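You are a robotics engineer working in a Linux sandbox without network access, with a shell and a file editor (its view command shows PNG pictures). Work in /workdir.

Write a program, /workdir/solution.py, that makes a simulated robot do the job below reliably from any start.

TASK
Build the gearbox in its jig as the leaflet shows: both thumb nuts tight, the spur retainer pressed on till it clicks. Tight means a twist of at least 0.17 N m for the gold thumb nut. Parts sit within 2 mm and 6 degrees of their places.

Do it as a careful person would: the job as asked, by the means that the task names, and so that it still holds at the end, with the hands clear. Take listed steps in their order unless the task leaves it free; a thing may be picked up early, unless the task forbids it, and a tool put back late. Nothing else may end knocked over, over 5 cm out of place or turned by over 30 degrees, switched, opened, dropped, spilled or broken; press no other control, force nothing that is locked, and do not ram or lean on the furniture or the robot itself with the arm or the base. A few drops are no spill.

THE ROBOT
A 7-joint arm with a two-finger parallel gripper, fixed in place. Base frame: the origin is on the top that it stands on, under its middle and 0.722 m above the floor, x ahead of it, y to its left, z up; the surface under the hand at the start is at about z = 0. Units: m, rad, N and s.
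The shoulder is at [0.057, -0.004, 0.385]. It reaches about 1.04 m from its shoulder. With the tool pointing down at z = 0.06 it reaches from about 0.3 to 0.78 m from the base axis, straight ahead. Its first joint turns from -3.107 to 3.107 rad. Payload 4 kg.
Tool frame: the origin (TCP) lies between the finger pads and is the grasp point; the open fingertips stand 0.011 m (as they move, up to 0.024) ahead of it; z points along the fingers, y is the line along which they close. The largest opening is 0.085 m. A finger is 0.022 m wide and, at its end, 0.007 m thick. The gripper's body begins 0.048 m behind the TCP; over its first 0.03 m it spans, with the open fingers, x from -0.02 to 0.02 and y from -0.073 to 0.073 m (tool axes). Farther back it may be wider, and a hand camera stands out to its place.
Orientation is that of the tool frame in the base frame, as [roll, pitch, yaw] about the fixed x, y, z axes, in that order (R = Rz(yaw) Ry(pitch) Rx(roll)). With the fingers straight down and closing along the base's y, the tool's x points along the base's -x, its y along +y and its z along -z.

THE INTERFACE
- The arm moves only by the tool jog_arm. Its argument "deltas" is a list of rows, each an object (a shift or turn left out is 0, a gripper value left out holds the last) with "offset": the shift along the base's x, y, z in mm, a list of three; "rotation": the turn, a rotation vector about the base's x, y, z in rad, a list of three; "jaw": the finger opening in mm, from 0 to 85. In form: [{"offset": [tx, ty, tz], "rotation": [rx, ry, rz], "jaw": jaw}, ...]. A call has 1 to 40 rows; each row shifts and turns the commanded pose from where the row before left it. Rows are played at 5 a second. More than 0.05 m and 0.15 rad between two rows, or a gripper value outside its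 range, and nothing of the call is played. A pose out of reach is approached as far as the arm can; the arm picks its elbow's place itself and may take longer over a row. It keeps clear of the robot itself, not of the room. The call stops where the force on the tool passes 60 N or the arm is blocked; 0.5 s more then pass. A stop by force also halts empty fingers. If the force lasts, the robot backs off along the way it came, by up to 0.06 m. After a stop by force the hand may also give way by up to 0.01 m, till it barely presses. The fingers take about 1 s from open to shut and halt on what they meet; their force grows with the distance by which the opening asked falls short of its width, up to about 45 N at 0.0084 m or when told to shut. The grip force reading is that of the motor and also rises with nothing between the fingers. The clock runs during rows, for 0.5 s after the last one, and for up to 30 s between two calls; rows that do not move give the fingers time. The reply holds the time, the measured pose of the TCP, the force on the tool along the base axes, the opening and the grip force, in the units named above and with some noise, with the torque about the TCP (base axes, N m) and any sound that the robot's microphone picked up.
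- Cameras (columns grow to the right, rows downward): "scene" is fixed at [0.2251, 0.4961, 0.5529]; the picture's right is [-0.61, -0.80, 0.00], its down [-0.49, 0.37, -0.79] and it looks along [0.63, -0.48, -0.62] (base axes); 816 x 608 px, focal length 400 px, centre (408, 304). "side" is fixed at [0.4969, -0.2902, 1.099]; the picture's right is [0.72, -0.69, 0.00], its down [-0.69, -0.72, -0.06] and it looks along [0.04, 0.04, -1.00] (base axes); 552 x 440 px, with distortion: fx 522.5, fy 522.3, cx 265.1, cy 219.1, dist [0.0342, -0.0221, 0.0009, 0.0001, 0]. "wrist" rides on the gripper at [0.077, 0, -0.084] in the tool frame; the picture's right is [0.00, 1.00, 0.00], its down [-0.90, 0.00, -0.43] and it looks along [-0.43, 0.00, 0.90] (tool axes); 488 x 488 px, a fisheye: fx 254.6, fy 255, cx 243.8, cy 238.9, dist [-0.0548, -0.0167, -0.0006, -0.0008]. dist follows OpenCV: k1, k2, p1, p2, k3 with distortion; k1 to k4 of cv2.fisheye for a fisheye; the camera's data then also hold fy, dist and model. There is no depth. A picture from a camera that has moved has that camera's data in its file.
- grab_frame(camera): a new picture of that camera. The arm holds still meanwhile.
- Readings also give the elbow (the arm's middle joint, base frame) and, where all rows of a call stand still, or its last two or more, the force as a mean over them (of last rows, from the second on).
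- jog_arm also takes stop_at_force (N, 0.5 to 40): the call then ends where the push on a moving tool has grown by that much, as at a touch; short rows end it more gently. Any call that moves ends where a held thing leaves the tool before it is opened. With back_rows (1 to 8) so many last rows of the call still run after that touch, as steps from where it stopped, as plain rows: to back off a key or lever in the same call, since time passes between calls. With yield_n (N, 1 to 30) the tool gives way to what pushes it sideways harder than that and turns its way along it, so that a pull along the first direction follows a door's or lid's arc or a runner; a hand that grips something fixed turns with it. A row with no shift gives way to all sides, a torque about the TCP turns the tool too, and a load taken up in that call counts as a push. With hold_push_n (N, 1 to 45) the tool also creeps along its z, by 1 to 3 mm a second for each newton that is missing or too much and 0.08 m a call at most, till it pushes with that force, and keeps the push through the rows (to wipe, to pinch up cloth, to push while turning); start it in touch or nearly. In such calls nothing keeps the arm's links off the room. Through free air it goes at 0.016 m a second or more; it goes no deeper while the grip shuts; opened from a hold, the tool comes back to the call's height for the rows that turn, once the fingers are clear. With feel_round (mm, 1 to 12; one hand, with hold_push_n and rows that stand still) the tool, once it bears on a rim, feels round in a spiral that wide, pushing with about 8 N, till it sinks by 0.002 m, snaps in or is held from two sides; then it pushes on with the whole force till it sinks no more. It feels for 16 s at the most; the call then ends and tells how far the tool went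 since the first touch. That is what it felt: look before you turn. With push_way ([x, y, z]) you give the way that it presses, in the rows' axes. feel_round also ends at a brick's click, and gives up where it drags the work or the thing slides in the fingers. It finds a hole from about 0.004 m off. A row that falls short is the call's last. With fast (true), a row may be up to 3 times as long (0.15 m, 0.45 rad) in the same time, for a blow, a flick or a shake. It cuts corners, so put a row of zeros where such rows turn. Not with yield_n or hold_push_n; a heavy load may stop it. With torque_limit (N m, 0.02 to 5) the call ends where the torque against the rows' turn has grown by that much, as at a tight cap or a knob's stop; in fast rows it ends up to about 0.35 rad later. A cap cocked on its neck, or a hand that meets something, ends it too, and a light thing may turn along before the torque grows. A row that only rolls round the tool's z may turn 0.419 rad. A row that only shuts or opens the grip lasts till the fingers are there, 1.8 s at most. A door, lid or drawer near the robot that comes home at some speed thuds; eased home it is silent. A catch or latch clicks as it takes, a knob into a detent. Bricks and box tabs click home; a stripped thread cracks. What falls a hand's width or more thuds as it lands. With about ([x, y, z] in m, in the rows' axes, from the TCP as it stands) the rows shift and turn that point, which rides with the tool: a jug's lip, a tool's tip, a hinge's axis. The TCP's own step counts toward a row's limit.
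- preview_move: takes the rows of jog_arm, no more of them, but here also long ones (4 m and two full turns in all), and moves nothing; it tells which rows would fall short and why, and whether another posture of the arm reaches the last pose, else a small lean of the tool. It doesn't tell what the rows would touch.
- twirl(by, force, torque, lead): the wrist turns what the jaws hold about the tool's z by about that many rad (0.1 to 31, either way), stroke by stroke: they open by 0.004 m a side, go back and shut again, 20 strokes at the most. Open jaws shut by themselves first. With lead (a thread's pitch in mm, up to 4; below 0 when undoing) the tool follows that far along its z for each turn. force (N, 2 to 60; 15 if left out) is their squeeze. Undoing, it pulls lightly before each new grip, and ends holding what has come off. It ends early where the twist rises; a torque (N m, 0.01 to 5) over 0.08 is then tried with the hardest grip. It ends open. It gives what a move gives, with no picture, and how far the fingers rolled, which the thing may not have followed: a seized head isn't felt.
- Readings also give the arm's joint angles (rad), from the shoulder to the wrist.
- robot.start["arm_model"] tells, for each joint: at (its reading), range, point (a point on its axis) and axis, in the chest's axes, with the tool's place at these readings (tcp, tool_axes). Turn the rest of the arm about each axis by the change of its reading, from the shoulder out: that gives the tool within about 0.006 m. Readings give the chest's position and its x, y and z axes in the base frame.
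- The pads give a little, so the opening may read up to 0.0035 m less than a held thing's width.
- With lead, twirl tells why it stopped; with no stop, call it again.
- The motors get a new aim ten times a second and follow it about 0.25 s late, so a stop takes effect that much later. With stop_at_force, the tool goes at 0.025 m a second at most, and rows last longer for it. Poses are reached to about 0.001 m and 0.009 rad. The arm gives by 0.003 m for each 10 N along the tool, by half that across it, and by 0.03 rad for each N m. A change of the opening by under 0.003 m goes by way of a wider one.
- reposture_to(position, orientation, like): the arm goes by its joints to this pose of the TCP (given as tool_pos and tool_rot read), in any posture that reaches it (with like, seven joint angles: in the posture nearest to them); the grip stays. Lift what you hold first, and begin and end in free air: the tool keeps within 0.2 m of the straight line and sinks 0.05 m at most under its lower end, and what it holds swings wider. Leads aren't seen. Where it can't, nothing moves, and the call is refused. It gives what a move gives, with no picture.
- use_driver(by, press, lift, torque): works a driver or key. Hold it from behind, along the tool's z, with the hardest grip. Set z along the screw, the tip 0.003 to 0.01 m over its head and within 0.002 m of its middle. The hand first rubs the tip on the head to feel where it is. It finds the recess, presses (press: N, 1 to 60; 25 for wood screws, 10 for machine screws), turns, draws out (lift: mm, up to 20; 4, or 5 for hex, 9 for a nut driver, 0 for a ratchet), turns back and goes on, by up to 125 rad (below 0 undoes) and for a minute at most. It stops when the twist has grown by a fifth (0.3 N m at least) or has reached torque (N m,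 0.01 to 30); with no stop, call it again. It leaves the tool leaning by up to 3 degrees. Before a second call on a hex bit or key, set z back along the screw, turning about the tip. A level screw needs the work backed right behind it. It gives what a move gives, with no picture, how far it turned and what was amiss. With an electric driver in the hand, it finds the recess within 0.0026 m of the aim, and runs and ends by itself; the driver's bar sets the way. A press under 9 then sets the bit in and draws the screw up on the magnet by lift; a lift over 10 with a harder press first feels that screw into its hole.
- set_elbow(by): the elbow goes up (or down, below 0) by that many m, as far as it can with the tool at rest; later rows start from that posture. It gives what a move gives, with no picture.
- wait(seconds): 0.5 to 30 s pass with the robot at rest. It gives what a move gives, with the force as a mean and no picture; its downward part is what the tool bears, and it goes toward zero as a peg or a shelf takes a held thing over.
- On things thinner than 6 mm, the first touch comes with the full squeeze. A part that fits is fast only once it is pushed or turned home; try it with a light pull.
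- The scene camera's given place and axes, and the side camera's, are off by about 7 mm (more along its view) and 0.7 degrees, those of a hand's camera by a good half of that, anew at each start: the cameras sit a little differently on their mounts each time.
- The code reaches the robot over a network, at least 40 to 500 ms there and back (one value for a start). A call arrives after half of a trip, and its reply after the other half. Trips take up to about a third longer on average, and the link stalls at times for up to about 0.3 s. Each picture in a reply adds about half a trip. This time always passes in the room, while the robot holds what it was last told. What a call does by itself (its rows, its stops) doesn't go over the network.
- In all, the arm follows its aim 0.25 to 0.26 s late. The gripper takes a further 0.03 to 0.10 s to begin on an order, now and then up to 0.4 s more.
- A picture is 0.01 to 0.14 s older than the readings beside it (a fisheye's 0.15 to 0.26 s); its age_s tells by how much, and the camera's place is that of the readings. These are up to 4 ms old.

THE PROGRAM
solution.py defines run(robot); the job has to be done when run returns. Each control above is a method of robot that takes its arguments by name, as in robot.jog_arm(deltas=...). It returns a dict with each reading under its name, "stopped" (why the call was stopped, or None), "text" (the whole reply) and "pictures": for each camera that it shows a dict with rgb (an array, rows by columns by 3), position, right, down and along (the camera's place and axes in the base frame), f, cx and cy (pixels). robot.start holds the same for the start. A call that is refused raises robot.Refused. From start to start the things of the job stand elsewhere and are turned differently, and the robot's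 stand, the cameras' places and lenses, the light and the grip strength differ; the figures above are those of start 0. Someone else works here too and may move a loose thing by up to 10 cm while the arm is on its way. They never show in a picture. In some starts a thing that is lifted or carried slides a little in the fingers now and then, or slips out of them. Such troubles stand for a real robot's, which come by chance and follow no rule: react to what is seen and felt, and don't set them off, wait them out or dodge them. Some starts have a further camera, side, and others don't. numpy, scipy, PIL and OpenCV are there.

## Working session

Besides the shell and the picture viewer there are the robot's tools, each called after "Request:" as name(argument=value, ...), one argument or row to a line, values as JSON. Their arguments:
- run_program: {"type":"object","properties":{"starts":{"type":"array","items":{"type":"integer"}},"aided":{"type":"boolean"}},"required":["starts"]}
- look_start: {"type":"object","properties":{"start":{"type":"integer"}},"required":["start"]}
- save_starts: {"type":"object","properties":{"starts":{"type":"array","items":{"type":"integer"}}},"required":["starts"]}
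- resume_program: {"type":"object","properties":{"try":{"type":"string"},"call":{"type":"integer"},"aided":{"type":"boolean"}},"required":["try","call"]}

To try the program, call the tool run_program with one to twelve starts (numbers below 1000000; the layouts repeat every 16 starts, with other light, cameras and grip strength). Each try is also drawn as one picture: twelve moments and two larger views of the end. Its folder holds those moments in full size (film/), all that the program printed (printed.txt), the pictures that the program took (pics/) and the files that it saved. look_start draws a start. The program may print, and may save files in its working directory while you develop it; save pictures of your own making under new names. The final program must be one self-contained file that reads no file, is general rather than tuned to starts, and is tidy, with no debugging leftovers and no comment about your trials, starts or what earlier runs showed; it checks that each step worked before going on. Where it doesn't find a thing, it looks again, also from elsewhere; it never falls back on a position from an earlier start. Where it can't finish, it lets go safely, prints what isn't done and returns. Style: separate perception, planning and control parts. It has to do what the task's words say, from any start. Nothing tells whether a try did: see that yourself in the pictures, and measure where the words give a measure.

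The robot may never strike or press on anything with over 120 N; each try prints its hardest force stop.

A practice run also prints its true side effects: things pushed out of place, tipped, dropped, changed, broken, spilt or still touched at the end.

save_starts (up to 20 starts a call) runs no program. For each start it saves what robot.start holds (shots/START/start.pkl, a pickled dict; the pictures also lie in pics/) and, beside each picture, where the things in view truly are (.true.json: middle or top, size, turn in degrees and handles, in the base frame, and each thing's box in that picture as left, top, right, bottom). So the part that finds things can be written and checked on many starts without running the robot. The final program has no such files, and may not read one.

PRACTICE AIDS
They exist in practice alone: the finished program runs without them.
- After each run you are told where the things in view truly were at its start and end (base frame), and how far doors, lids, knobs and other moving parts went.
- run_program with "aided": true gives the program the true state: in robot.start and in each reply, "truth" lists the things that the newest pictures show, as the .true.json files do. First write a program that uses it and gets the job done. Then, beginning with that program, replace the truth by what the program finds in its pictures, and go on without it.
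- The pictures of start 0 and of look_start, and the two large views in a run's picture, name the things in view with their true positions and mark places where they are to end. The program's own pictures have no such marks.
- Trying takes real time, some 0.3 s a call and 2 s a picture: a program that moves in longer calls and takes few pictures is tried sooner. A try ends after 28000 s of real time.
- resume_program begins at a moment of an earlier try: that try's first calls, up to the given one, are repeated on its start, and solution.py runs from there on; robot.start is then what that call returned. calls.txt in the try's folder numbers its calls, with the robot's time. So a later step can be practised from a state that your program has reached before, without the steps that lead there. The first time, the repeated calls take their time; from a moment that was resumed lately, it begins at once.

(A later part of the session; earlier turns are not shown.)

View /workdir/runs/002_start1/pics/000_side.png

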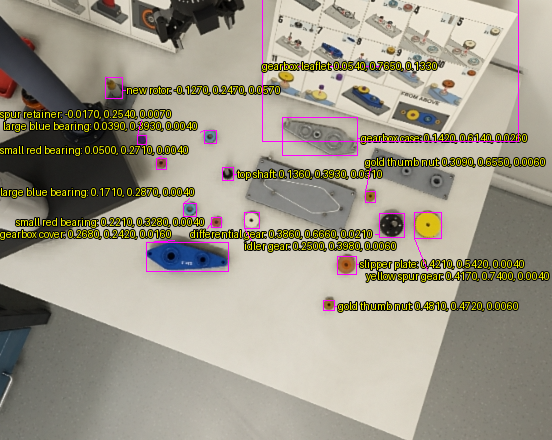

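View /workdir/tmp/side1.png

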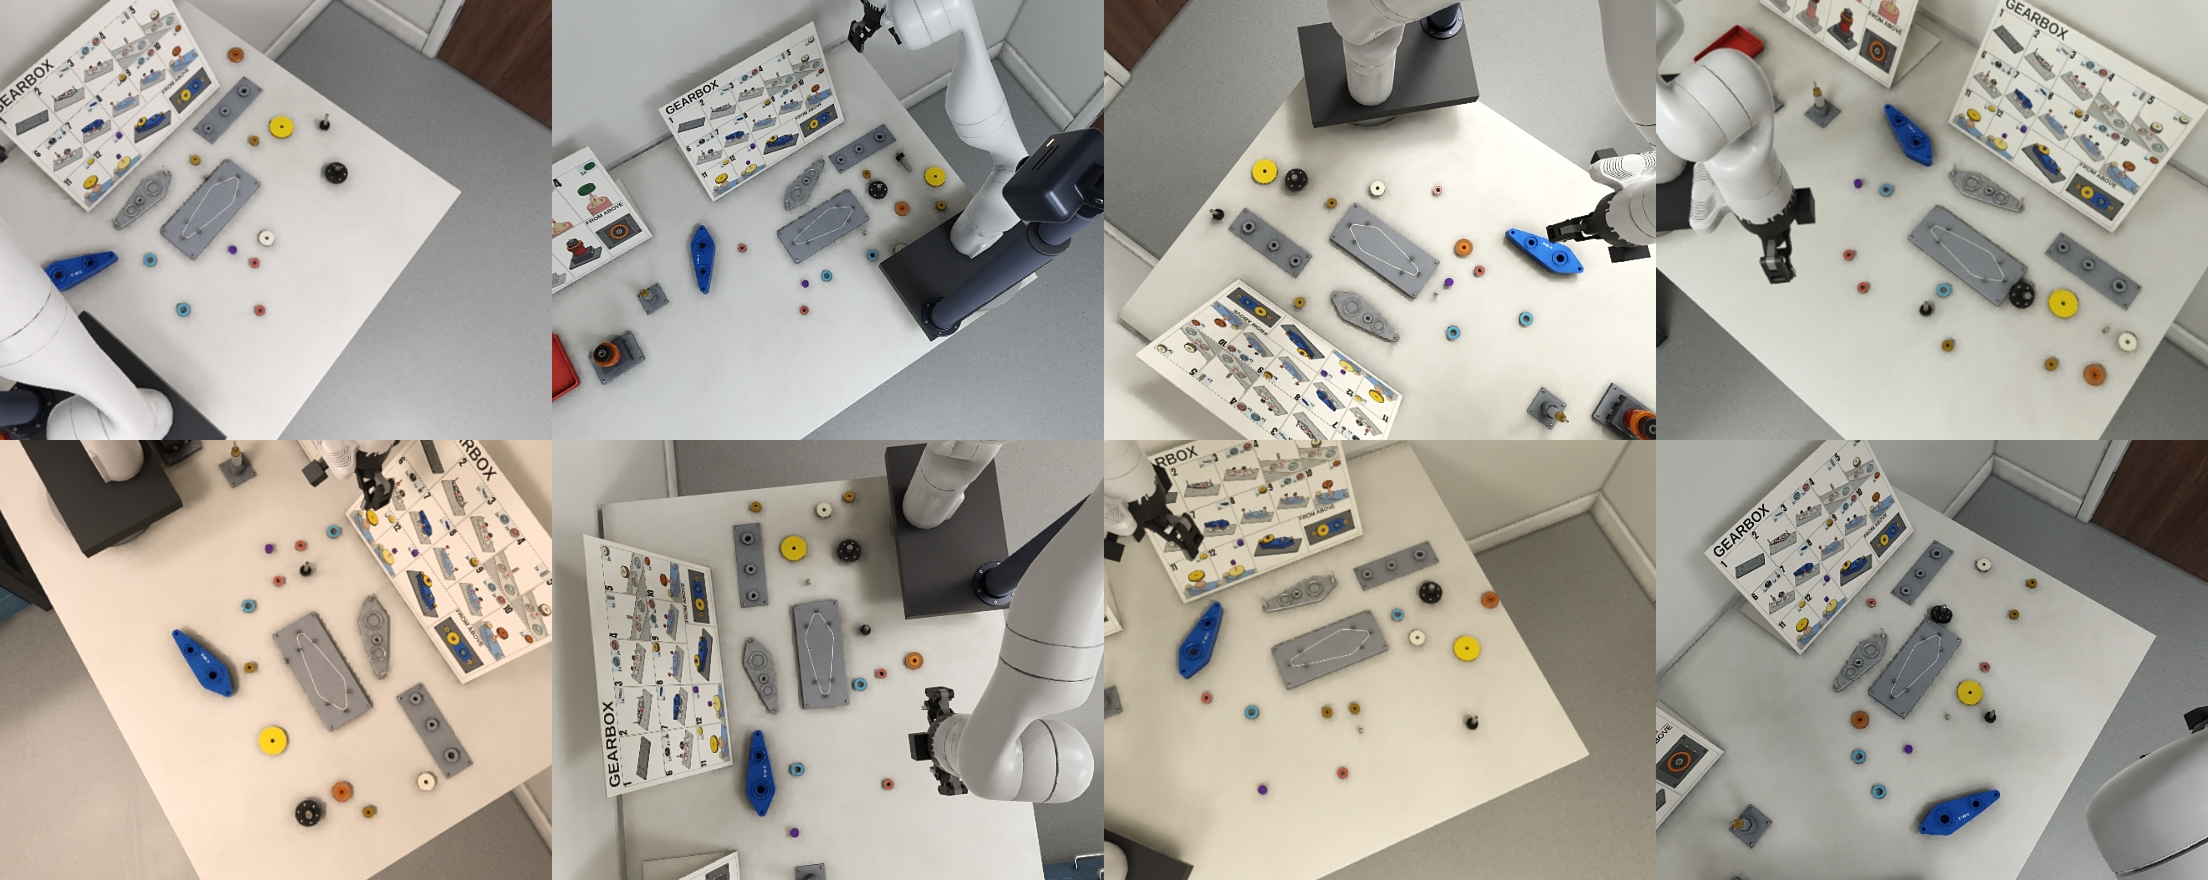

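```bash
cd /workdir; python3 - <<'E'
import json,pickle,numpy as np
for i in range(16):
    s=pickle.load(open(f'shots/{i}/start.pkl','rb'))
    am=s['arm_model']
    w=s['pictures']['wrist']
    print(i, am['point'][0], np.round(w['position']-np.array(s['tool_pos']),4), w['along'], w['f'],w['fy'],w['cx'],w['cy'],w['dist'], 'side',s['pictures']['side']['position'],s['pictures']['side']['f'],'scene',s['pictures']['scene']['position'])
for i in (1,3,9,10):
    T={}
    for c in ['side','scene','wrist']:
        for t in json.load(open(f'shots/{i}/pics/000_{c}.true.json'))['things']:
            t.pop('box'); T[(t['name'],tuple(t['centre']))]=t
    for t in T.values():
        if t['tilt'] or t['name'] in('gearbox leaflet','new rotor') or 'bell' in t['name']: print(i,t)
E
```

```text
0 [0.06, 0.0, -0.1283] [-0.0766 -0.0001  0.0841] [ 4.306e-01 -9.000e-04 -9.026e-01] 254.6 255.0 243.8 238.9 [-0.0548 -0.0167 -0.0006 -0.0008] side [ 0.4969 -0.2902  1.099 ] 522.5 scene [0.2251 0.4961 0.5529]
1 [0.06, 0.0, -0.1283] [-0.0775  0.      0.084 ] [ 0.4303  0.0022 -0.9026] 254.6 255.0 243.8 238.9 [-0.0548 -0.0167 -0.0006 -0.0008] side [0.417  0.3609 1.0498] 488.9 scene [0.2189 0.6491 0.7099]
2 [0.06, 0.0, -0.1283] [-0.0764  0.0004  0.0834] [ 4.302e-01  1.000e-04 -9.027e-01] 254.6 255.0 243.8 238.9 [-0.0548 -0.0167 -0.0006 -0.0008] side [ 0.4756 -0.5789  1.1007] 464.5 scene [0.0564 0.4946 0.7139]
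3 [0.06, 0.0, -0.1283] [-0.0775 -0.0002  0.0839] [ 0.4298  0.0015 -0.9029] 254.6 255.0 243.8 238.9 [-0.0548 -0.0167 -0.0006 -0.0008] side [-0.0441 -0.8544  0.9851] 472.7 scene [ 0.3965 -0.649   0.7106]
4 [0.06, 0.0, -0.1283] [-0.0766  0.0007  0.0837] [ 4.294e-01  1.000e-04 -9.031e-01] 254.6 255.0 243.8 238.9 [-0.0548 -0.0167 -0.0006 -0.0008] side [ 0.3853 -0.3747  1.0482] 538.6 scene [ 0.0519 -0.6435  0.7134]
5 [0.06, 0.0, -0.1283] [-0.0768 -0.0003  0.0841] [ 0.4296  0.001  -0.903 ] 254.6 255.0 243.8 238.9 [-0.0548 -0.0167 -0.0006 -0.0008] side [ 0.6242 -0.6038  1.0451] 507.7 scene [0.0542 0.494  0.5544]
6 [0.06, 0.0, -0.1283] [-0.0765  0.0006  0.0839] [ 4.316e-01 -4.000e-04 -9.020e-01] 254.6 255.0 243.8 238.9 [-0.0548 -0.0167 -0.0006 -0.0008] side [ 0.4045 -0.5     0.9691] 538.9 scene [ 0.2183 -0.6486  0.5501]
7 [0.06, 0.0, -0.1283] [-0.0768 -0.0005  0.0838] [ 4.314e-01 -7.000e-04 -9.022e-01] 254.6 255.0 243.8 238.9 [-0.0548 -0.0167 -0.0006 -0.0008] side [0.444  0.156  1.0597] 453.4 scene [ 0.2206 -0.4929  0.554 ]
8 [0.06, 0.0, -0.1283] [-0.0768  0.0005  0.0839] [ 4.289e-01 -6.000e-04 -9.033e-01] 254.6 255.0 243.8 238.9 [-0.0548 -0.0167 -0.0006 -0.0008] side [ 0.2169 -0.1305  1.0607] 517.9 scene [ 0.2207 -0.6428  0.7141]
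9 [0.06, 0.0, -0.1283] [-0.0767  0.0007  0.0837] [ 4.293e-01 -2.000e-04 -9.032e-01] 254.6 255.0 243.8 238.9 [-0.0548 -0.0167 -0.0006 -0.0008] side [-0.0741  0.513   1.3836] 562.6 scene [ 0.4024 -0.6441  0.5528]
10 [0.06, 0.0, -0.1283] [-0.0764  0.      0.0839] [ 0.429  -0.001  -0.9033] 254.6 255.0 243.8 238.9 [-0.0548 -0.0167 -0.0006 -0.0008] side [ 0.4781 -0.076   1.0473] 484.9 scene [0.0526 0.6441 0.5529]
11 [0.06, 0.0, -0.1283] [-0.0763  0.0004  0.0813] [ 4.312e-01  8.000e-04 -9.023e-01] 254.6 255.0 243.8 238.9 [-0.0548 -0.0167 -0.0006 -0.0008] side [ 0.4933 -0.6073  1.0308] 557.1 scene [ 0.4026 -0.6443  0.5526]
12 [0.06, 0.0, -0.1283] [-0.0773 -0.0006  0.0839] [ 0.4307  0.0011 -0.9025] 254.6 255.0 243.8 238.9 [-0.0548 -0.0167 -0.0006 -0.0008] side [ 0.0282 -0.604   1.061 ] 536.7 scene [ 0.3954 -0.6497  0.7113]
13 [0.06, 0.0, -0.1283] [-0.0763  0.0002  0.084 ] [ 4.305e-01  8.000e-04 -9.026e-01] 254.6 255.0 243.8 238.9 [-0.0548 -0.0167 -0.0006 -0.0008] side [0.3202 0.372  1.0478] 491.4 scene [0.3981 0.4988 0.5501]
14 [0.06, 0.0, -0.1283] [-0.0773 -0.0003  0.0839] [ 0.4315 -0.0012 -0.9021] 254.6 255.0 243.8 238.9 [-0.0548 -0.0167 -0.0006 -0.0008] side [ 0.2046 -0.4126  1.0786] 565.3 scene [ 0.2229 -0.4944  0.5527]
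15 [0.06, 0.0, -0.1283] [-0.0773  0.0006  0.0837] [ 4.308e-01  8.000e-04 -9.024e-01] 254.6 255.0 243.8 238.9 [-0.0548 -0.0167 -0.0006 -0.0008] side [ 0.1794 -0.0831  0.9886] 479.0 scene [0.221  0.4931 0.5536]Traceback (most recent call last):
  File "<stdin>", line 11, in <module>
KeyError: 'box'
```

```bash
cd /workdir; python3 - <<'E'
import json,pickle,numpy as np
for i in (1,3,8,9,10):
    T={}
    for c in ['side','scene','wrist']:
        for t in json.load(open(f'shots/{i}/pics/000_{c}.true.json'))['things']:
            t.pop('box',None); T[(t['name'],tuple(t['centre']))]=t
    for t in T.values():
        if i==8 or t['tilt'] or t['name'] in('gearbox leaflet','new rotor') or 'bell' in t['name']: print(i,t)
E
```

```text
1 {'name': 'new rotor', 'centre': [-0.127, 0.247, 0.057], 'size': [0.02, 0.02, 0.104], 'yaw': 45.0, 'tilt': 0, 'foot_top_z': [0.005, 0.109]}
1 {'name': 'gearbox leaflet', 'centre': [0.054, 0.765, 0.133], 'size': [0.42, 0.193, 0.265], 'yaw': 48.0, 'tilt': 0, 'foot_top_z': [0.0, 0.265]}
3 {'name': 'differential gear', 'centre': [0.311, -0.595, 0.021], 'size': [0.047, 0.047, 0.042], 'yaw': -104.0, 'tilt': 24, 'foot_top_z': [-0.01, 0.052]}
8 {'name': 'gearbox case', 'centre': [0.361, 0.323, 0.026], 'size': [0.172, 0.059, 0.051], 'yaw': 0.0, 'tilt': 0, 'foot_top_z': [0.0, 0.051]}
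8 {'name': 'small red bearing', 'centre': [0.406, 0.045, 0.004], 'size': [0.022, 0.022, 0.008], 'yaw': 154.0, 'tilt': 0, 'foot_top_z': [0.0, 0.008]}
8 {'name': 'large blue bearing', 'centre': [0.239, 0.094, 0.004], 'size': [0.028, 0.028, 0.008], 'yaw': 164.0, 'tilt': 0, 'foot_top_z': [0.0, 0.008]}
8 {'name': 'small red bearing', 'centre': [0.336, -0.027, 0.004], 'size': [0.022, 0.022, 0.008], 'yaw': -112.0, 'tilt': 0, 'foot_top_z': [0.0, 0.008]}
8 {'name': 'large blue bearing', 'centre': [0.272, 0.218, 0.004], 'size': [0.028, 0.028, 0.008], 'yaw': -109.0, 'tilt': 0, 'foot_top_z': [0.0, 0.008]}
8 {'name': 'idler pin', 'centre': [0.486, 0.248, 0.011], 'size': [0.008, 0.008, 0.022], 'yaw': -78.0, 'tilt': 0, 'foot_top_z': [0.0, 0.022]}
8 {'name': 'top shaft', 'centre': [0.753, 0.124, 0.031], 'size': [0.021, 0.021, 0.062], 'yaw': 57.0, 'tilt': 0, 'foot_top_z': [0.0, 0.062]}
8 {'name': 'differential gear', 'centre': [0.675, 0.033, 0.021], 'size': [0.047, 0.047, 0.042], 'yaw': -62.0, 'tilt': 0, 'foot_top_z': [0.0, 0.042]}
8 {'name': 'idler gear', 'centre': [0.463, 0.058, 0.006], 'size': [0.031, 0.031, 0.012], 'yaw': -72.0, 'tilt': 0, 'foot_top_z': [0.0, 0.012]}
8 {'name': 'gearbox cover', 'centre': [0.159, 0.318, 0.016], 'size': [0.172, 0.059, 0.031], 'yaw': 151.0, 'tilt': 0, 'foot_top_z': [0.0, 0.031]}
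8 {'name': 'slipper plate', 'centre': [0.773, 0.407, 0.004], 'size': [0.038, 0.038, 0.008], 'yaw': 6.0, 'tilt': 0, 'foot_top_z': [0.0, 0.008]}
8 {'name': 'yellow spur gear', 'centre': [0.691, 0.2, 0.004], 'size': [0.053, 0.053, 0.008], 'yaw': -38.0, 'tilt': 0, 'foot_top_z': [0.0, 0.008]}
8 {'name': 'gold thumb nut', 'centre': [0.503, 0.296, 0.006], 'size': [0.022, 0.022, 0.012], 'yaw': -171.0, 'tilt': 0, 'foot_top_z': [0.0, 0.012]}
8 {'name': 'gold thumb nut', 'centre': [0.624, 0.225, 0.006], 'size': [0.022, 0.022, 0.012], 'yaw': 72.0, 'tilt': 0, 'foot_top_z': [0.0, 0.012]}
8 {'name': 'spur retainer', 'centre': [0.398, 0.097, 0.007], 'size': [0.017, 0.017, 0.014], 'yaw': -73.0, 'tilt': 0, 'foot_top_z': [0.0, 0.014]}
8 {'name': 'gearbox leaflet', 'centre': [0.478, 0.483, 0.133], 'size': [0.42, 0.193, 0.265], 'yaw': -2.0, 'tilt': 0, 'foot_top_z': [0.0, 0.265]}
9 {'name': 'top shaft', 'centre': [0.329, -0.019, 0.008], 'size': [0.021, 0.021, 0.062], 'yaw': 93.0, 'tilt': 99, 'foot_top_z': [-0.009, 0.025]}
9 {'name': 'gearbox leaflet', 'centre': [0.609, 0.259, 0.133], 'size': [0.42, 0.193, 0.265], 'yaw': -88.0, 'tilt': 0, 'foot_top_z': [0.0, 0.265]}
10 {'name': 'new rotor', 'centre': [0.764, 0.247, 0.057], 'size': [0.02, 0.02, 0.104], 'yaw': -135.0, 'tilt': 0, 'foot_top_z': [0.005, 0.109]}
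10 {'name': 'end bell', 'centre': [0.803, 0.4, 0.09], 'size': [0.042, 0.042, 0.024], 'yaw': -135.0, 'tilt': 0, 'foot_top_z': [0.078, 0.102]}
```

```bash
cd /workdir; mkdir -p dev; cat > dev/base0.py <<'E'
import numpy as np, pickle
from scipy.spatial.transform import Rotation as Rot
R0=np.diag([-1.,1,-1])
def rz(a): return Rot.from_rotvec([0,0,a]).as_matrix()
def ry(a): return Rot.from_rotvec([0,a,0]).as_matrix()
def down(yaw,lean=0.): return rz(yaw)@ry(-lean)@R0
class Arm:
    def __init__(s,robot):
        s.r=robot; s.last=robot.start
        s.p=np.array(s.last['tool_pos']); s.R=Rot.from_euler('xyz',s.last['tool_rot']).as_matrix()
    def go(s,p=None,R=None,jaw=None,step=.04,**kw):
        p=s.p if p is None else np.array(p,float); R=s.R if R is None else R
        rv=Rot.from_matrix(R@s.R.T).as_rotvec(); d=p-s.p
        n=int(max(1,np.ceil(np.linalg.norm(d)/step),np.ceil(np.linalg.norm(rv)/.13)))
        row={'offset':(d*1000/n).tolist(),'rotation':(rv/n).tolist()}
        if jaw is not None: row['jaw']=jaw
        while n>0:
            s.last=s.r.jog_arm(deltas=[row]*min(n,40),**kw); n-=40
            if s.last['stopped']: break
        s.p,s.R=p,R
        if s.last['stopped']:
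            print('STOP',s.last['text'])
            s.p=np.array(s.last['tool_pos']); s.R=Rot.from_euler('xyz',s.last['tool_rot']).as_matrix()
        return s.last
    def cam_at(s,c,R):
        return s.go(np.array(c)-R@np.array([.077,0,-.084]),R)
E
cat dev/base0.py > solution.py; cat >> solution.py <<'E'
def run(robot):
    a=Arm(robot)
    r=a.go([.3,.3,.3])
    print(r['text']); print(r.keys(), list(r['pictures']))
    R=down(np.pi/2,np.radians(30))
    n=np.array([0,-.82,.57]); up=np.array([0,.5,.866])
    for h in (.21,.09):
        for x in (.34,.43,.52,.61):
            a.cam_at(np.array([x,.39,0])+up*h+n*.16,R)
            r=robot.grab_frame(camera='wrist')
    print(r['text'])
    a.go([.4,.25,.15],down(0))
    for p in ([.361,.323],[.445,.205],[.61,.33],[.675,.033],[.753,.124],[.159,.318],[.4,.08],[.5,.27]):
        a.go(p+[.12],down(0))
        a.go(p+[.085],down(0))
        r=robot.grab_frame(camera='wrist')
        a.go(p+[.12],down(0))
E
```

```text
(no output)
```

Request:
run_program(
  starts=[8],
  aided=true,
)

```text
start 8: the program ran to its end; ended at 52 s after 50 calls; force stops 0; side effects: none; picture: runs/003_start8/film.png
truly, at the start (base frame, m): gearbox case middle [0.361, 0.323, 0.026], turned 0.0 degrees; small red bearing middle [0.406, 0.045, 0.004], turned 154.0 degrees; large blue bearing middle [0.239, 0.094, 0.004], turned 164.0 degrees; small red bearing middle [0.336, -0.027, 0.004], turned -112.0 degrees; large blue bearing middle [0.272, 0.218, 0.004], turned -109.0 degrees; idler pin middle [0.486, 0.248, 0.011], turned -78.0 degrees; top shaft middle [0.753, 0.124, 0.031], turned 57.0 degrees; differential gear middle [0.675, 0.033, 0.021], turned -62.0 degrees; idler gear middle [0.463, 0.058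, 0.006], turned -72.0 degrees; gearbox cover middle [0.159, 0.318, 0.016], turned 151.0 degrees; slipper plate middle [0.773, 0.407, 0.004], turned 6.0 degrees; yellow spur gear middle [0.691, 0.2, 0.004], turned -38.0 degrees; gold thumb nut middle [0.503, 0.296, 0.006], turned -171.0 degrees; gold thumb nut middle [0.624, 0.225, 0.006], turned 72.0 degrees; spur retainer middle [0.398, 0.097, 0.007], turned -73.0 degrees; gearbox leaflet middle [0.478, 0.483, 0.133], turned -2.0 degrees
truly, at the end (base frame, m): gearbox case middle [0.361, 0.323, 0.026], turned 0.0 degrees; small red bearing middle [0.406, 0.045, 0.004], turned 154.0 degrees; large blue bearing middle [0.239, 0.094, 0.004], turned 164.0 degrees; small red bearing middle [0.336, -0.027, 0.004], turned -112.0 degrees; large blue bearing middle [0.272, 0.218, 0.004], turned -109.0 degrees; idler pin middle [0.486, 0.248, 0.011], turned -78.0 degrees; top shaft middle [0.753, 0.124, 0.031], turned 57.0 degrees; differential gear middle [0.675, 0.033, 0.021], turned -62.0 degrees; idler gear middle [0.463, 0.058, 0.006], turned -72.0 degrees; gearbox cover middle [0.159, 0.318, 0.016], turned 151.0 degrees; slipper plate middle [0.773, 0.407, 0.004], turned 6.0 degrees; yellow spur gear middle [0.691, 0.2, 0.004], turned -38.0 degrees; gold thumb nut middle [0.503, 0.296, 0.006], turned -171.0 degrees; gold thumb nut middle [0.624, 0.225, 0.006], turned 72.0 degrees; spur retainer middle [0.398, 0.097, 0.007], turned -73.0 degrees; gearbox leaflet middle [0.478, 0.483, 0.133], turned -2.0 degrees
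t: 1.8
tool_pos: [0.299, 0.3004, 0.2975]
tool_rot: [3.138, 0.0, -3.141]
force: [-0.3, 0.9, -0.3]
torque: [0.03, 0.01, 0.01]
opening: 0.0853
grip_force: 0.0
joint angles: [0.775, 0.309, -0.152, 1.873, 0.054, 0.962, 2.192]
elbow: [0.1543, 0.0845, 0.7859]
joints allow a turn about the tool's z of: [6.283, -2.094]
chest position: [0.0001, -0.0001, 0.3848]
chest axes: [[1.0, -0.0001, 0.0], [0.0001, 1.0, 0.0], [0.0, 0.0, 1.0]]
dict_keys(['stopped', 'text', 't', 'tool_pos', 'tool_rot', 'force', 'torque', 'opening', 'grip_force', 'joint angles', 'elbow', "joints allow a turn about the tool's z of", 'chest position', 'chest axes', 'truth', 'pictures']) []
taken
```

```bash
cd /workdir; ls runs/003_start8 runs/003_start8/*/ | head -80; head -8 runs/003_start8/calls.txt; cat > dev/mont.py <<'E'
import sys
from PIL import Image
def mont(files,out,cols=4,scale=1,crop=None):
    ims=[Image.open(f).convert('RGB') if isinstance(f,str) else Image.fromarray(f) for f in files]
    if crop: ims=[i.crop(crop) for i in ims]
    if scale!=1: ims=[i.resize((int(i.size[0]*scale),int(i.size[1]*scale)),Image.BICUBIC) for i in ims]
    w=max(i.size[0] for i in ims);h=max(i.size[1] for i in ims)
    M=Image.new('RGB',(w*cols,h*((len(ims)+cols-1)//cols)))
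    for k,im in enumerate(ims): M.paste(im,((k%cols)*w,(k//cols)*h))
    M.save(out)
if __name__=='__main__':
    mont(sys.argv[4:],sys.argv[1],int(sys.argv[2]),float(sys.argv[3]))
E
python3 dev/mont.py tmp/m.png 4 1 runs/003_start8/pics/*wrist.png
```

```text
runs/003_start8:
calls.txt
film
film.png
pics
printed.txt
solution.py

runs/003_start8/film/:
00_0s.png
01_5s.png
02_12s.png
03_12s.png
04_17s.png
05_23s.png
06_29s.png
07_34s.png
08_42s.png
09_42s.png
10_48s.png
11_52s.png

runs/003_start8/pics/:
000_scene.json
000_scene.png
000_side.json
000_side.png
000_wrist.json
000_wrist.png
004_wrist.json
004_wrist.png
006_wrist.json
006_wrist.png
008_wrist.json
008_wrist.png
010_wrist.json
010_wrist.png
013_wrist.json
013_wrist.png
015_wrist.json
015_wrist.png
017_wrist.json
017_wrist.png
019_wrist.json
019_wrist.png
025_wrist.json
025_wrist.png
029_wrist.json
029_wrist.png
034_wrist.json
034_wrist.png
039_wrist.json
039_wrist.png
043_wrist.json
043_wrist.png
048_wrist.json
048_wrist.png
052_wrist.json
052_wrist.png
057_wrist.json
057_wrist.png
1 1.8 s jog_arm
2 5.2 s jog_arm
3 5.4 s grab_frame
4 6.8 s jog_arm
5 7.0 s grab_frame
6 8.3 s jog_arm
7 8.4 s grab_frame
8 9.4 s jog_arm
```

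View /workdir/tmp/m.png

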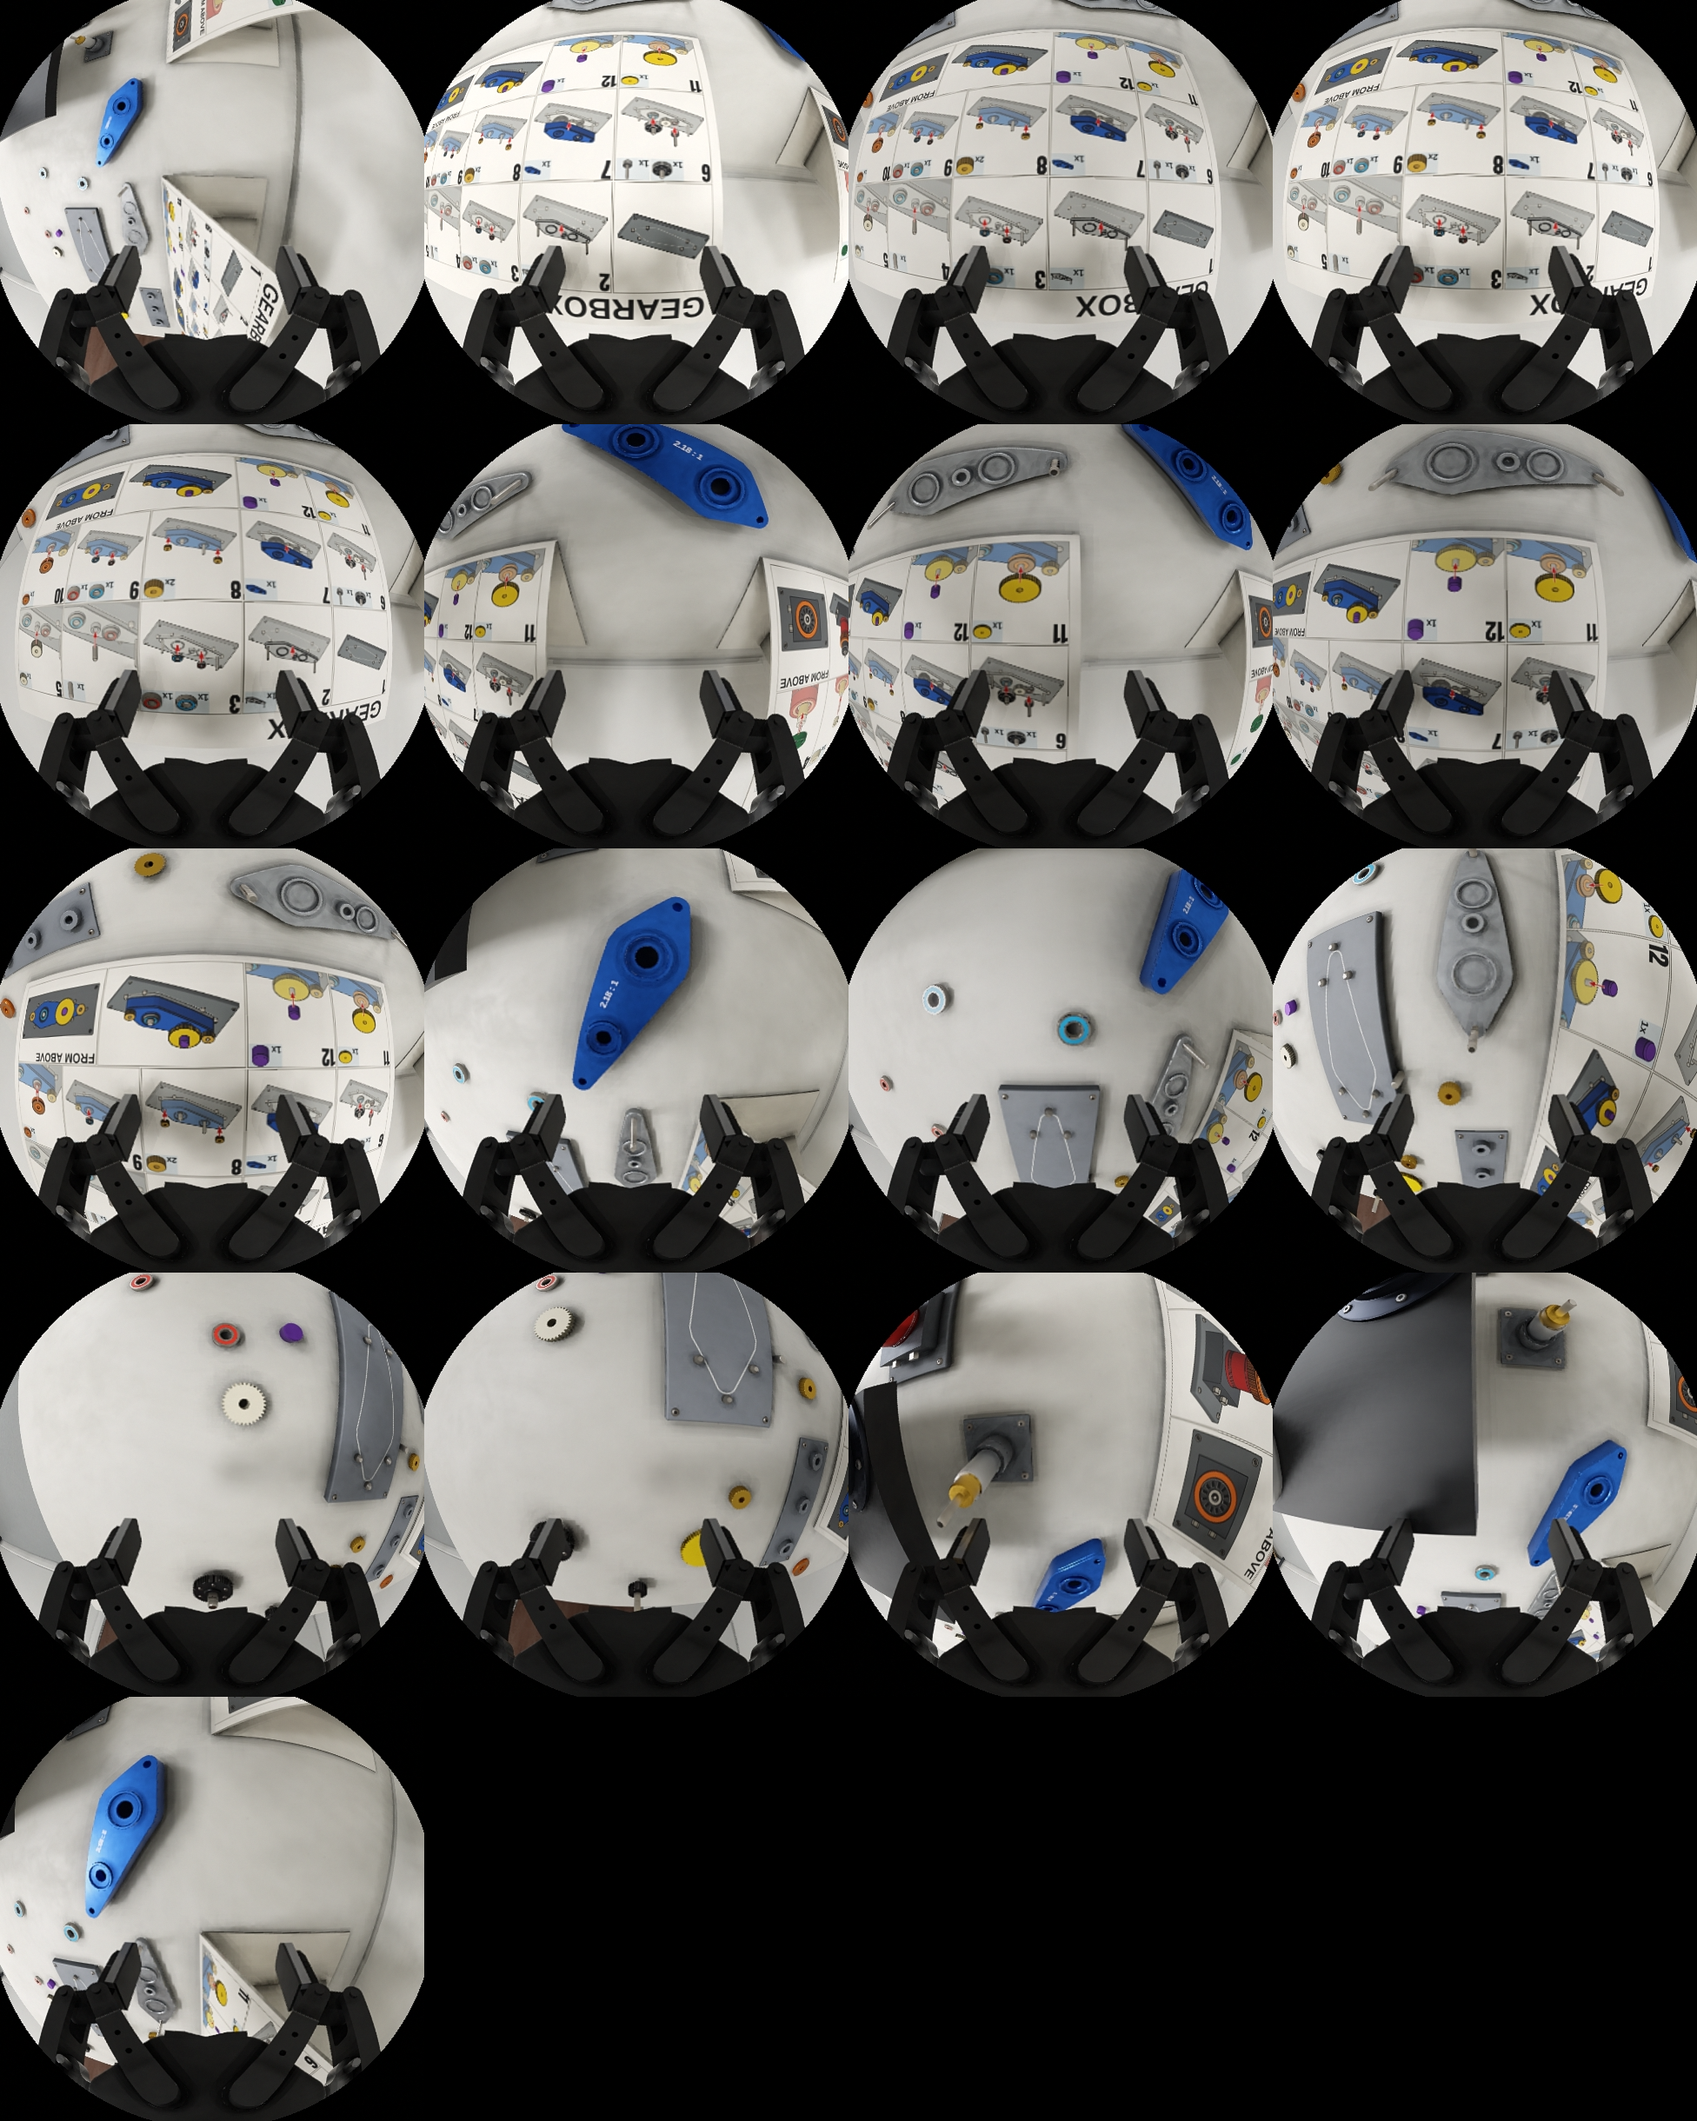

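View /workdir/runs/003_start8/film.png

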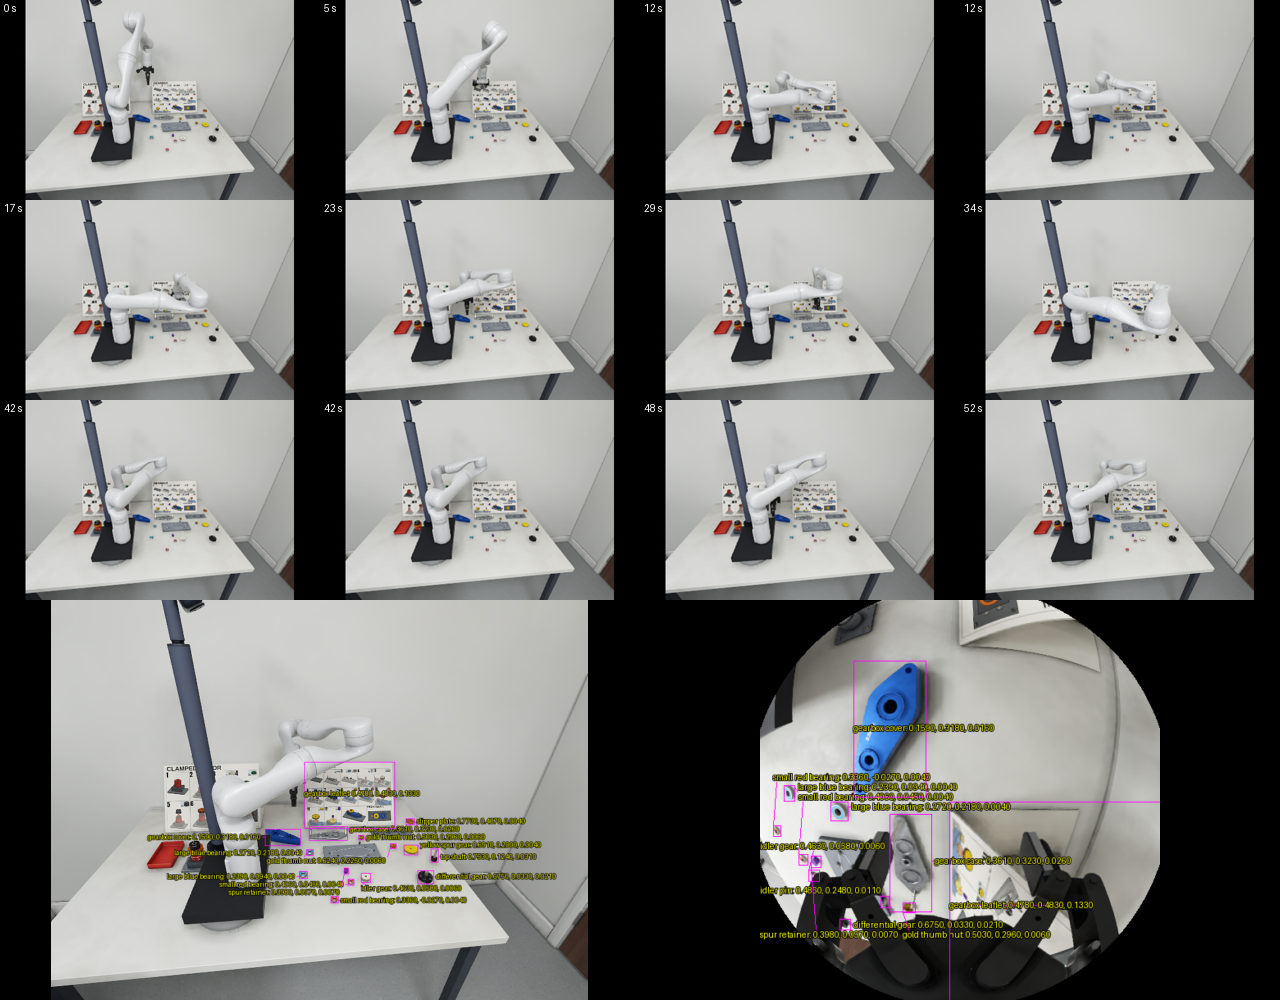

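```bash
cd /workdir; cat > dev/base0.py <<'E'
import numpy as np, pickle
from scipy.spatial.transform import Rotation as Rot
np.set_printoptions(precision=4,suppress=True,linewidth=200)
R0=np.diag([1.,-1,-1])
AX=np.array([.06,0])
def wrap(a): return (a+np.pi)%(2*np.pi)-np.pi
def rv(v): return Rot.from_rotvec(v).as_matrix()
def rz(a): return rv([0,0,a])
def down(yaw,lean=0.,toward=None):
    toward=yaw if toward is None else toward
    return rv(lean*np.array([np.sin(toward),-np.cos(toward),0]))@rz(yaw)@R0
def split(R):
    z=R[:,2]; ax=np.cross([0,0,-1],z); s=np.linalg.norm(ax)
    v=ax/s*np.arctan2(s,-z[2]) if s>1e-9 else np.zeros(3)
    x=rv(-v)@R[:,0]
    return np.arctan2(x[1],x[0]),v
def cyl(p,R):
    d=p[:2]-AX; az=np.arctan2(d[1],d[0]); yaw,v=split(R)
    return np.r_[az,np.hypot(*d),p[2],wrap(yaw-az),(rz(-az)@v)[:2]]
def uncyl(c):
    return np.r_[AX+c[1]*np.array([np.cos(c[0]),np.sin(c[0])]),c[2]], rv(rz(c[0])@np.r_[c[4:6],0])@rz(c[0]+c[3])@R0
class Arm:
    def __init__(s,robot):
        s.r=robot; s.log=[]; s.take(robot.start)
    def take(s,r):
        s.last=r
        s.p=np.array(r['tool_pos']); s.R=Rot.from_euler('xyz',r['tool_rot']).as_matrix(); s.q=np.array(r['joint angles'])
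        std=('t:','tool_','force:','torque:','opening','grip_f','joint','elbow','chest')
        s.extra=[l for l in r['text'].split('\n') if not l.startswith(std)]
        if s.extra or r['stopped']: print('  >>',r['t'],r['stopped'],s.extra)
        return r
    def show(s,tag=''):
        r=s.last; y,v=split(s.R)
        print(tag,'t',r['t'],'p',np.round(s.p*1000,1),'yaw %.1f'%np.degrees(y),'lean',np.round(np.degrees(v[:2]),2),'F',r['force'],'T',r['torque'],'open',r['opening'],r['grip_force'])
    def path(s,poses,jaw=None,still=0,**kw):
        rows=[]; p,R=s.p,s.R
        for p2,R2 in poses:
            rows.append({'offset':((p2-p)*1000).tolist(),'rotation':Rot.from_matrix(R2@R.T).as_rotvec().tolist()}); p,R=p2,R2
        rows+=[{} for _ in range(still)]
        if jaw is not None: rows[0]['jaw']=jaw
        for i in range(0,len(rows),40):
            if s.take(s.r.jog_arm(deltas=rows[i:i+40],**kw))['stopped']: break
        return s.last
    def line(s,p=None,R=None,step=.03,rstep=.12,**kw):
        p=s.p if p is None else np.array(p,float); R=s.R if R is None else R
        w=Rot.from_matrix(R@s.R.T).as_rotvec(); d=p-s.p
        n=int(max(1,np.ceil(np.linalg.norm(d)/step),np.ceil(np.linalg.norm(w)/rstep)))
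        return s.path([(s.p+d*k/n,rv(w*k/n)@s.R) for k in range(1,n+1)],**kw)
    def go(s,p=None,R=None,still=2,**kw):
        p=s.p if p is None else np.array(p,float); R=s.R if R is None else R
        a,b=cyl(s.p,s.R),cyl(p,R); a[3]=s.q[6]+wrap(a[3]-s.q[6]); d=b-a
        L=np.linalg.norm([d[0]*max(a[1],b[1]),d[1],d[2]]); A=abs(d[0])+abs(d[3])+np.linalg.norm(d[4:])
        n=int(max(1,np.ceil(L/.04),np.ceil(A/.14)))
        s.path([uncyl(a+d*k/n) for k in range(1,n+1)],still=still,**kw)
        e=np.linalg.norm(p-s.p)
        if e>.002: print('short',p,s.p,s.q)
        return s.last
    def jaw(s,mm,still=1): return s.take(s.r.jog_arm(deltas=[{'jaw':mm}]+[{}]*still))
    def cam_at(s,c,R):
        return s.go(np.array(c)-R@np.array([.077,0,-.084]),R)
    def shot(s,tag,cam='wrist'):
        r=s.r.grab_frame(camera=cam); pic=dict(r['pictures'][cam]); pic.update(tag=tag,p=s.p,R=s.R,q=s.q,truth=r.get('truth'),opening=s.last['opening'])
        s.log.append(pic); return pic
    def save(s): pickle.dump(s.log,open('shots.pkl','wb'))
E
cat dev/base0.py > solution.py; cat >> solution.py <<'E'
def run(robot):
    a=Arm(robot)
    r=a.go([.33,.25,.3])
    R=down(-np.pi/2,np.radians(30),np.pi/2)
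    a.go([.33,.25,.3],R); print(a.q)
    n=np.array([0,-.82,.57]); up=np.array([0,.5,.866])
    for h,xs in ((.235,(.35,.44,.52,.61)),(.15,(.61,.52,.44,.35)),(.075,(.35,.48,.6))):
        for x in xs:
            a.cam_at(np.array([x,.39,0])+up*h+n*.135,R)
            a.shot('leaf')
    print(a.q)
    a.go([.45,.25,.2],R)
    for nm,p in dict(case=[.361,.323],jig=[.445,.205],rack=[.61,.33],diff=[.675,.033],shaft=[.753,.124],spur=[.691,.2],cover=[.159,.318],small=[.42,.07]).items():
        for yaw in (-1.2,0.3):
            R=down(yaw); q=np.r_[p,0]-R[:,0]*.04
            a.go(q+[0,0,.11],R)
            a.go(q+[0,0,.07 if nm in('case','diff','shaft') else .05],R); a.show(nm); print(a.q)
            a.shot(nm)
            a.go(q+[0,0,.11],R,still=0)
    az=np.arctan2(.407,.773-.06)
    a.go([.45,.2,.2],down(0))
    a.go([.72,.25,.12],down(az,.6)); print(a.q)
    a.go([.76,.32,.08],down(az,.7)); print(a.q); a.shot('plate'); a.shot('s','scene'); a.shot('s','side')
    a.save()
E
```

```text
(no output)
```

Request:
run_program(
  starts=[8],
  aided=true,
)

```text
start 8: the program ran to its end; ended at 146 s after 95 calls; force stops 0; side effects: none; picture: runs/004_start8/film.png
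truly, at the start (base frame, m): gearbox case middle [0.361, 0.323, 0.026], turned 0.0 degrees; small red bearing middle [0.406, 0.045, 0.004], turned 154.0 degrees; large blue bearing middle [0.239, 0.094, 0.004], turned 164.0 degrees; small red bearing middle [0.336, -0.027, 0.004], turned -112.0 degrees; large blue bearing middle [0.272, 0.218, 0.004], turned -109.0 degrees; idler pin middle [0.486, 0.248, 0.011], turned -78.0 degrees; top shaft middle [0.753, 0.124, 0.031], turned 57.0 degrees; differential gear middle [0.675, 0.033, 0.021], turned -62.0 degrees; idler gear middle [0.463, 0.058, 0.006], turned -72.0 degrees; gearbox cover middle [0.159, 0.318, 0.016], turned 151.0 degrees; slipper plate middle [0.773, 0.407, 0.004], turned 6.0 degrees; yellow spur gear middle [0.691, 0.2, 0.004], turned -38.0 degrees; gold thumb nut middle [0.503, 0.296, 0.006], turned -171.0 degrees; gold thumb nut middle [0.624, 0.225, 0.006], turned 72.0 degrees; spur retainer middle [0.398, 0.097, 0.007], turned -73.0 degrees; gearbox leaflet middle [0.478, 0.483, 0.133], turned -2.0 degrees
truly, at the end (base frame, m): gearbox case middle [0.361, 0.323, 0.026], turned 0.0 degrees; small red bearing middle [0.406, 0.045, 0.004], turned 154.0 degrees; large blue bearing middle [0.239, 0.094, 0.004], turned 164.0 degrees; small red bearing middle [0.336, -0.027, 0.004], turned -112.0 degrees; large blue bearing middle [0.272, 0.218, 0.004], turned -109.0 degrees; top shaft middle [0.753, 0.124, 0.031], turned 57.0 degrees; differential gear middle [0.675, 0.033, 0.021], turned -62.0 degrees; idler gear middle [0.463, 0.058, 0.006], turned -72.0 degrees; gearbox cover middle [0.159, 0.318, 0.016], turned 151.0 degrees; slipper plate middle [0.773, 0.407, 0.004], turned 6.0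 degrees; yellow spur gear middle [0.691, 0.2, 0.004], turned -38.0 degrees; gold thumb nut middle [0.503, 0.296, 0.006], turned -171.0 degrees; gold thumb nut middle [0.624, 0.225, 0.006], turned 72.0 degrees; spur retainer middle [0.398, 0.097, 0.007], turned -73.0 degrees; gearbox leaflet middle [0.479, 0.487, 0.133], turned -1.0 degrees
[675.2 237.1  51.6] yaw -68.6 lean [0.3  0.02] F [-0.7, 0.6, 0.4] T [0.0, 0.01, -0.01] open 0.0853 0.0
[ 0.569  1.253  0.548  0.942 -0.604  1.079 -1.265]
  >> 107.4 None ['mean force: [-0.01, -0.44, 0.19]']
  >> 108.8 None ['mean force: [0.16, 0.05, -0.74]']
spur t 108.8 p [651.6 188.7  49.9] yaw 17.3 lean [0.05 0.14] F [-1.1, 0.0, 0.3] T [0.01, 0.01, -0.01] open 0.0853 0.1
[ 0.408  1.14   0.223  1.143 -0.264  0.888  0.157]
  >> 116.4 None ['mean force: [-0.29, 0.04, -0.01]']
short [0.1445 0.3553 0.11  ] [0.1449 0.353  0.1114] [ 1.738  0.717  0.571  2.159 -0.841  0.497 -1.709]
  >> 117.9 None ['mean force: [-0.18, 0.53, -0.75]']
cover t 117.9 p [144.1 356.2  49.3] yaw -68.9 lean [-0.2  -0.11] F [-0.2, -0.3, -0.5] T [0.01, -0.02, -0.02] open 0.0853 0.0
[ 1.606  0.859  0.374  2.142 -1.014  0.33  -1.567]
  >> 122.5 None ['mean force: [-0.14, -0.1, 0.15]']
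  >> 123.9 None ['mean force: [0.18, 0.37, -0.77]']
cover t 123.9 p [119.2 307.1  49.5] yaw 17.1 lean [-0.2  -0.06] F [-0.8, -0.5, 0.3] T [0.02, -0.02, 0.0] open 0.0853 0.0
[ 1.389  0.815  0.016  2.304 -0.389  0.028 -0.689]
short [0.1208 0.3062 0.11  ] [0.1211 0.3083 0.1106] [ 1.475  0.621  0.14   2.306 -0.365  0.23  -0.707]
  >> 128.5 None ['mean force: [-0.07, -0.62, -0.18]']
short [0.4055 0.1073 0.11  ] [0.4069 0.1041 0.1096] [ 0.588  0.691  0.421  2.157 -0.693  0.426 -0.801]
  >> 130.0 None ['mean force: [0.05, 0.17, -0.68]']
small t 130.0 p [405.2 107.2  50.5] yaw -69.0 lean [0.07 0.13] F [-0.8, 0.3, -0.4] T [0.01, 0.0, -0.03] open 0.0853 0.0
[ 0.469  0.834  0.239  2.155 -0.819  0.246 -0.709]
short [0.4055 0.1073 0.11  ] [0.4071 0.106  0.1123] [ 0.613  0.688  0.442  2.155 -0.689  0.436 -0.82 ]
  >> 134.9 None ['mean force: [0.15, 0.27, 0.34]']
short [0.3818 0.0582 0.11  ] [0.3802 0.0596 0.1082] [ 0.218  0.637  0.047  2.265 -0.096  0.237  0.206]
  >> 136.4 None ['mean force: [0.58, -0.14, -0.63]']
small t 136.4 p [382.2  58.5  50.4] yaw 17.3 lean [0.29 0.33] F [0.5, 0.5, 0.0] T [0.02, 0.0, 0.05] open 0.0853 0.1
[ 0.171  0.815  0.002  2.255 -0.096  0.075  0.229]
  >> 140.2 None ['mean force: [-0.03, 0.26, 0.41]']
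  >> 143.3 None ['mean force: [0.51, 0.43, -0.12]']
short [0.72 0.25 0.12] [0.7202 0.2471 0.1228] [ 0.208  0.965 -0.168  1.532 -0.054  0.07   0.311]
[ 0.208  0.965 -0.168  1.532 -0.054  0.07   0.311]
  >> 145.0 None ['mean force: [0.44, 0.3, -0.39]']
short [0.76 0.32 0.08] [0.7597 0.3218 0.0783] [ 0.326  1.138 -0.133  1.353 -0.087 -0.035  0.269]
[ 0.326  1.138 -0.133  1.353 -0.087 -0.035  0.269]
```

Request:
save_starts(
  starts=[16,17,18,19,20,21,22,23,24,25,26,27,28,29,30,31],
)

```text
shots/16: start.pkl, pics/000_scene.true.json, pics/000_wrist.true.json, pics/000_side.true.json
shots/17: start.pkl, pics/000_scene.true.json, pics/000_wrist.true.json, pics/000_side.true.json
shots/18: start.pkl, pics/000_scene.true.json, pics/000_wrist.true.json, pics/000_side.true.json
shots/19: start.pkl, pics/000_scene.true.json, pics/000_wrist.true.json, pics/000_side.true.json
shots/20: start.pkl, pics/000_scene.true.json, pics/000_wrist.true.json, pics/000_side.true.json
shots/21: start.pkl, pics/000_scene.true.json, pics/000_wrist.true.json, pics/000_side.true.json
shots/22: start.pkl, pics/000_scene.true.json, pics/000_wrist.true.json, pics/000_side.true.json
shots/23: start.pkl, pics/000_scene.true.json, pics/000_wrist.true.json, pics/000_side.true.json
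shots/24: start.pkl, pics/000_scene.true.json, pics/000_wrist.true.json, pics/000_side.true.json
shots/25: start.pkl, pics/000_scene.true.json, pics/000_wrist.true.json, pics/000_side.true.json
shots/26: start.pkl, pics/000_scene.true.json, pics/000_wrist.true.json, pics/000_side.true.json
shots/27: start.pkl, pics/000_scene.true.json, pics/000_wrist.true.json, pics/000_side.true.json
shots/28: start.pkl, pics/000_scene.true.json, pics/000_wrist.true.json, pics/000_side.true.json
shots/29: start.pkl, pics/000_scene.true.json, pics/000_wrist.true.json, pics/000_side.true.json
shots/30: start.pkl, pics/000_scene.true.json, pics/000_wrist.true.json, pics/000_side.true.json
shots/31: start.pkl, pics/000_scene.true.json, pics/000_wrist.true.json, pics/000_side.true.json
```

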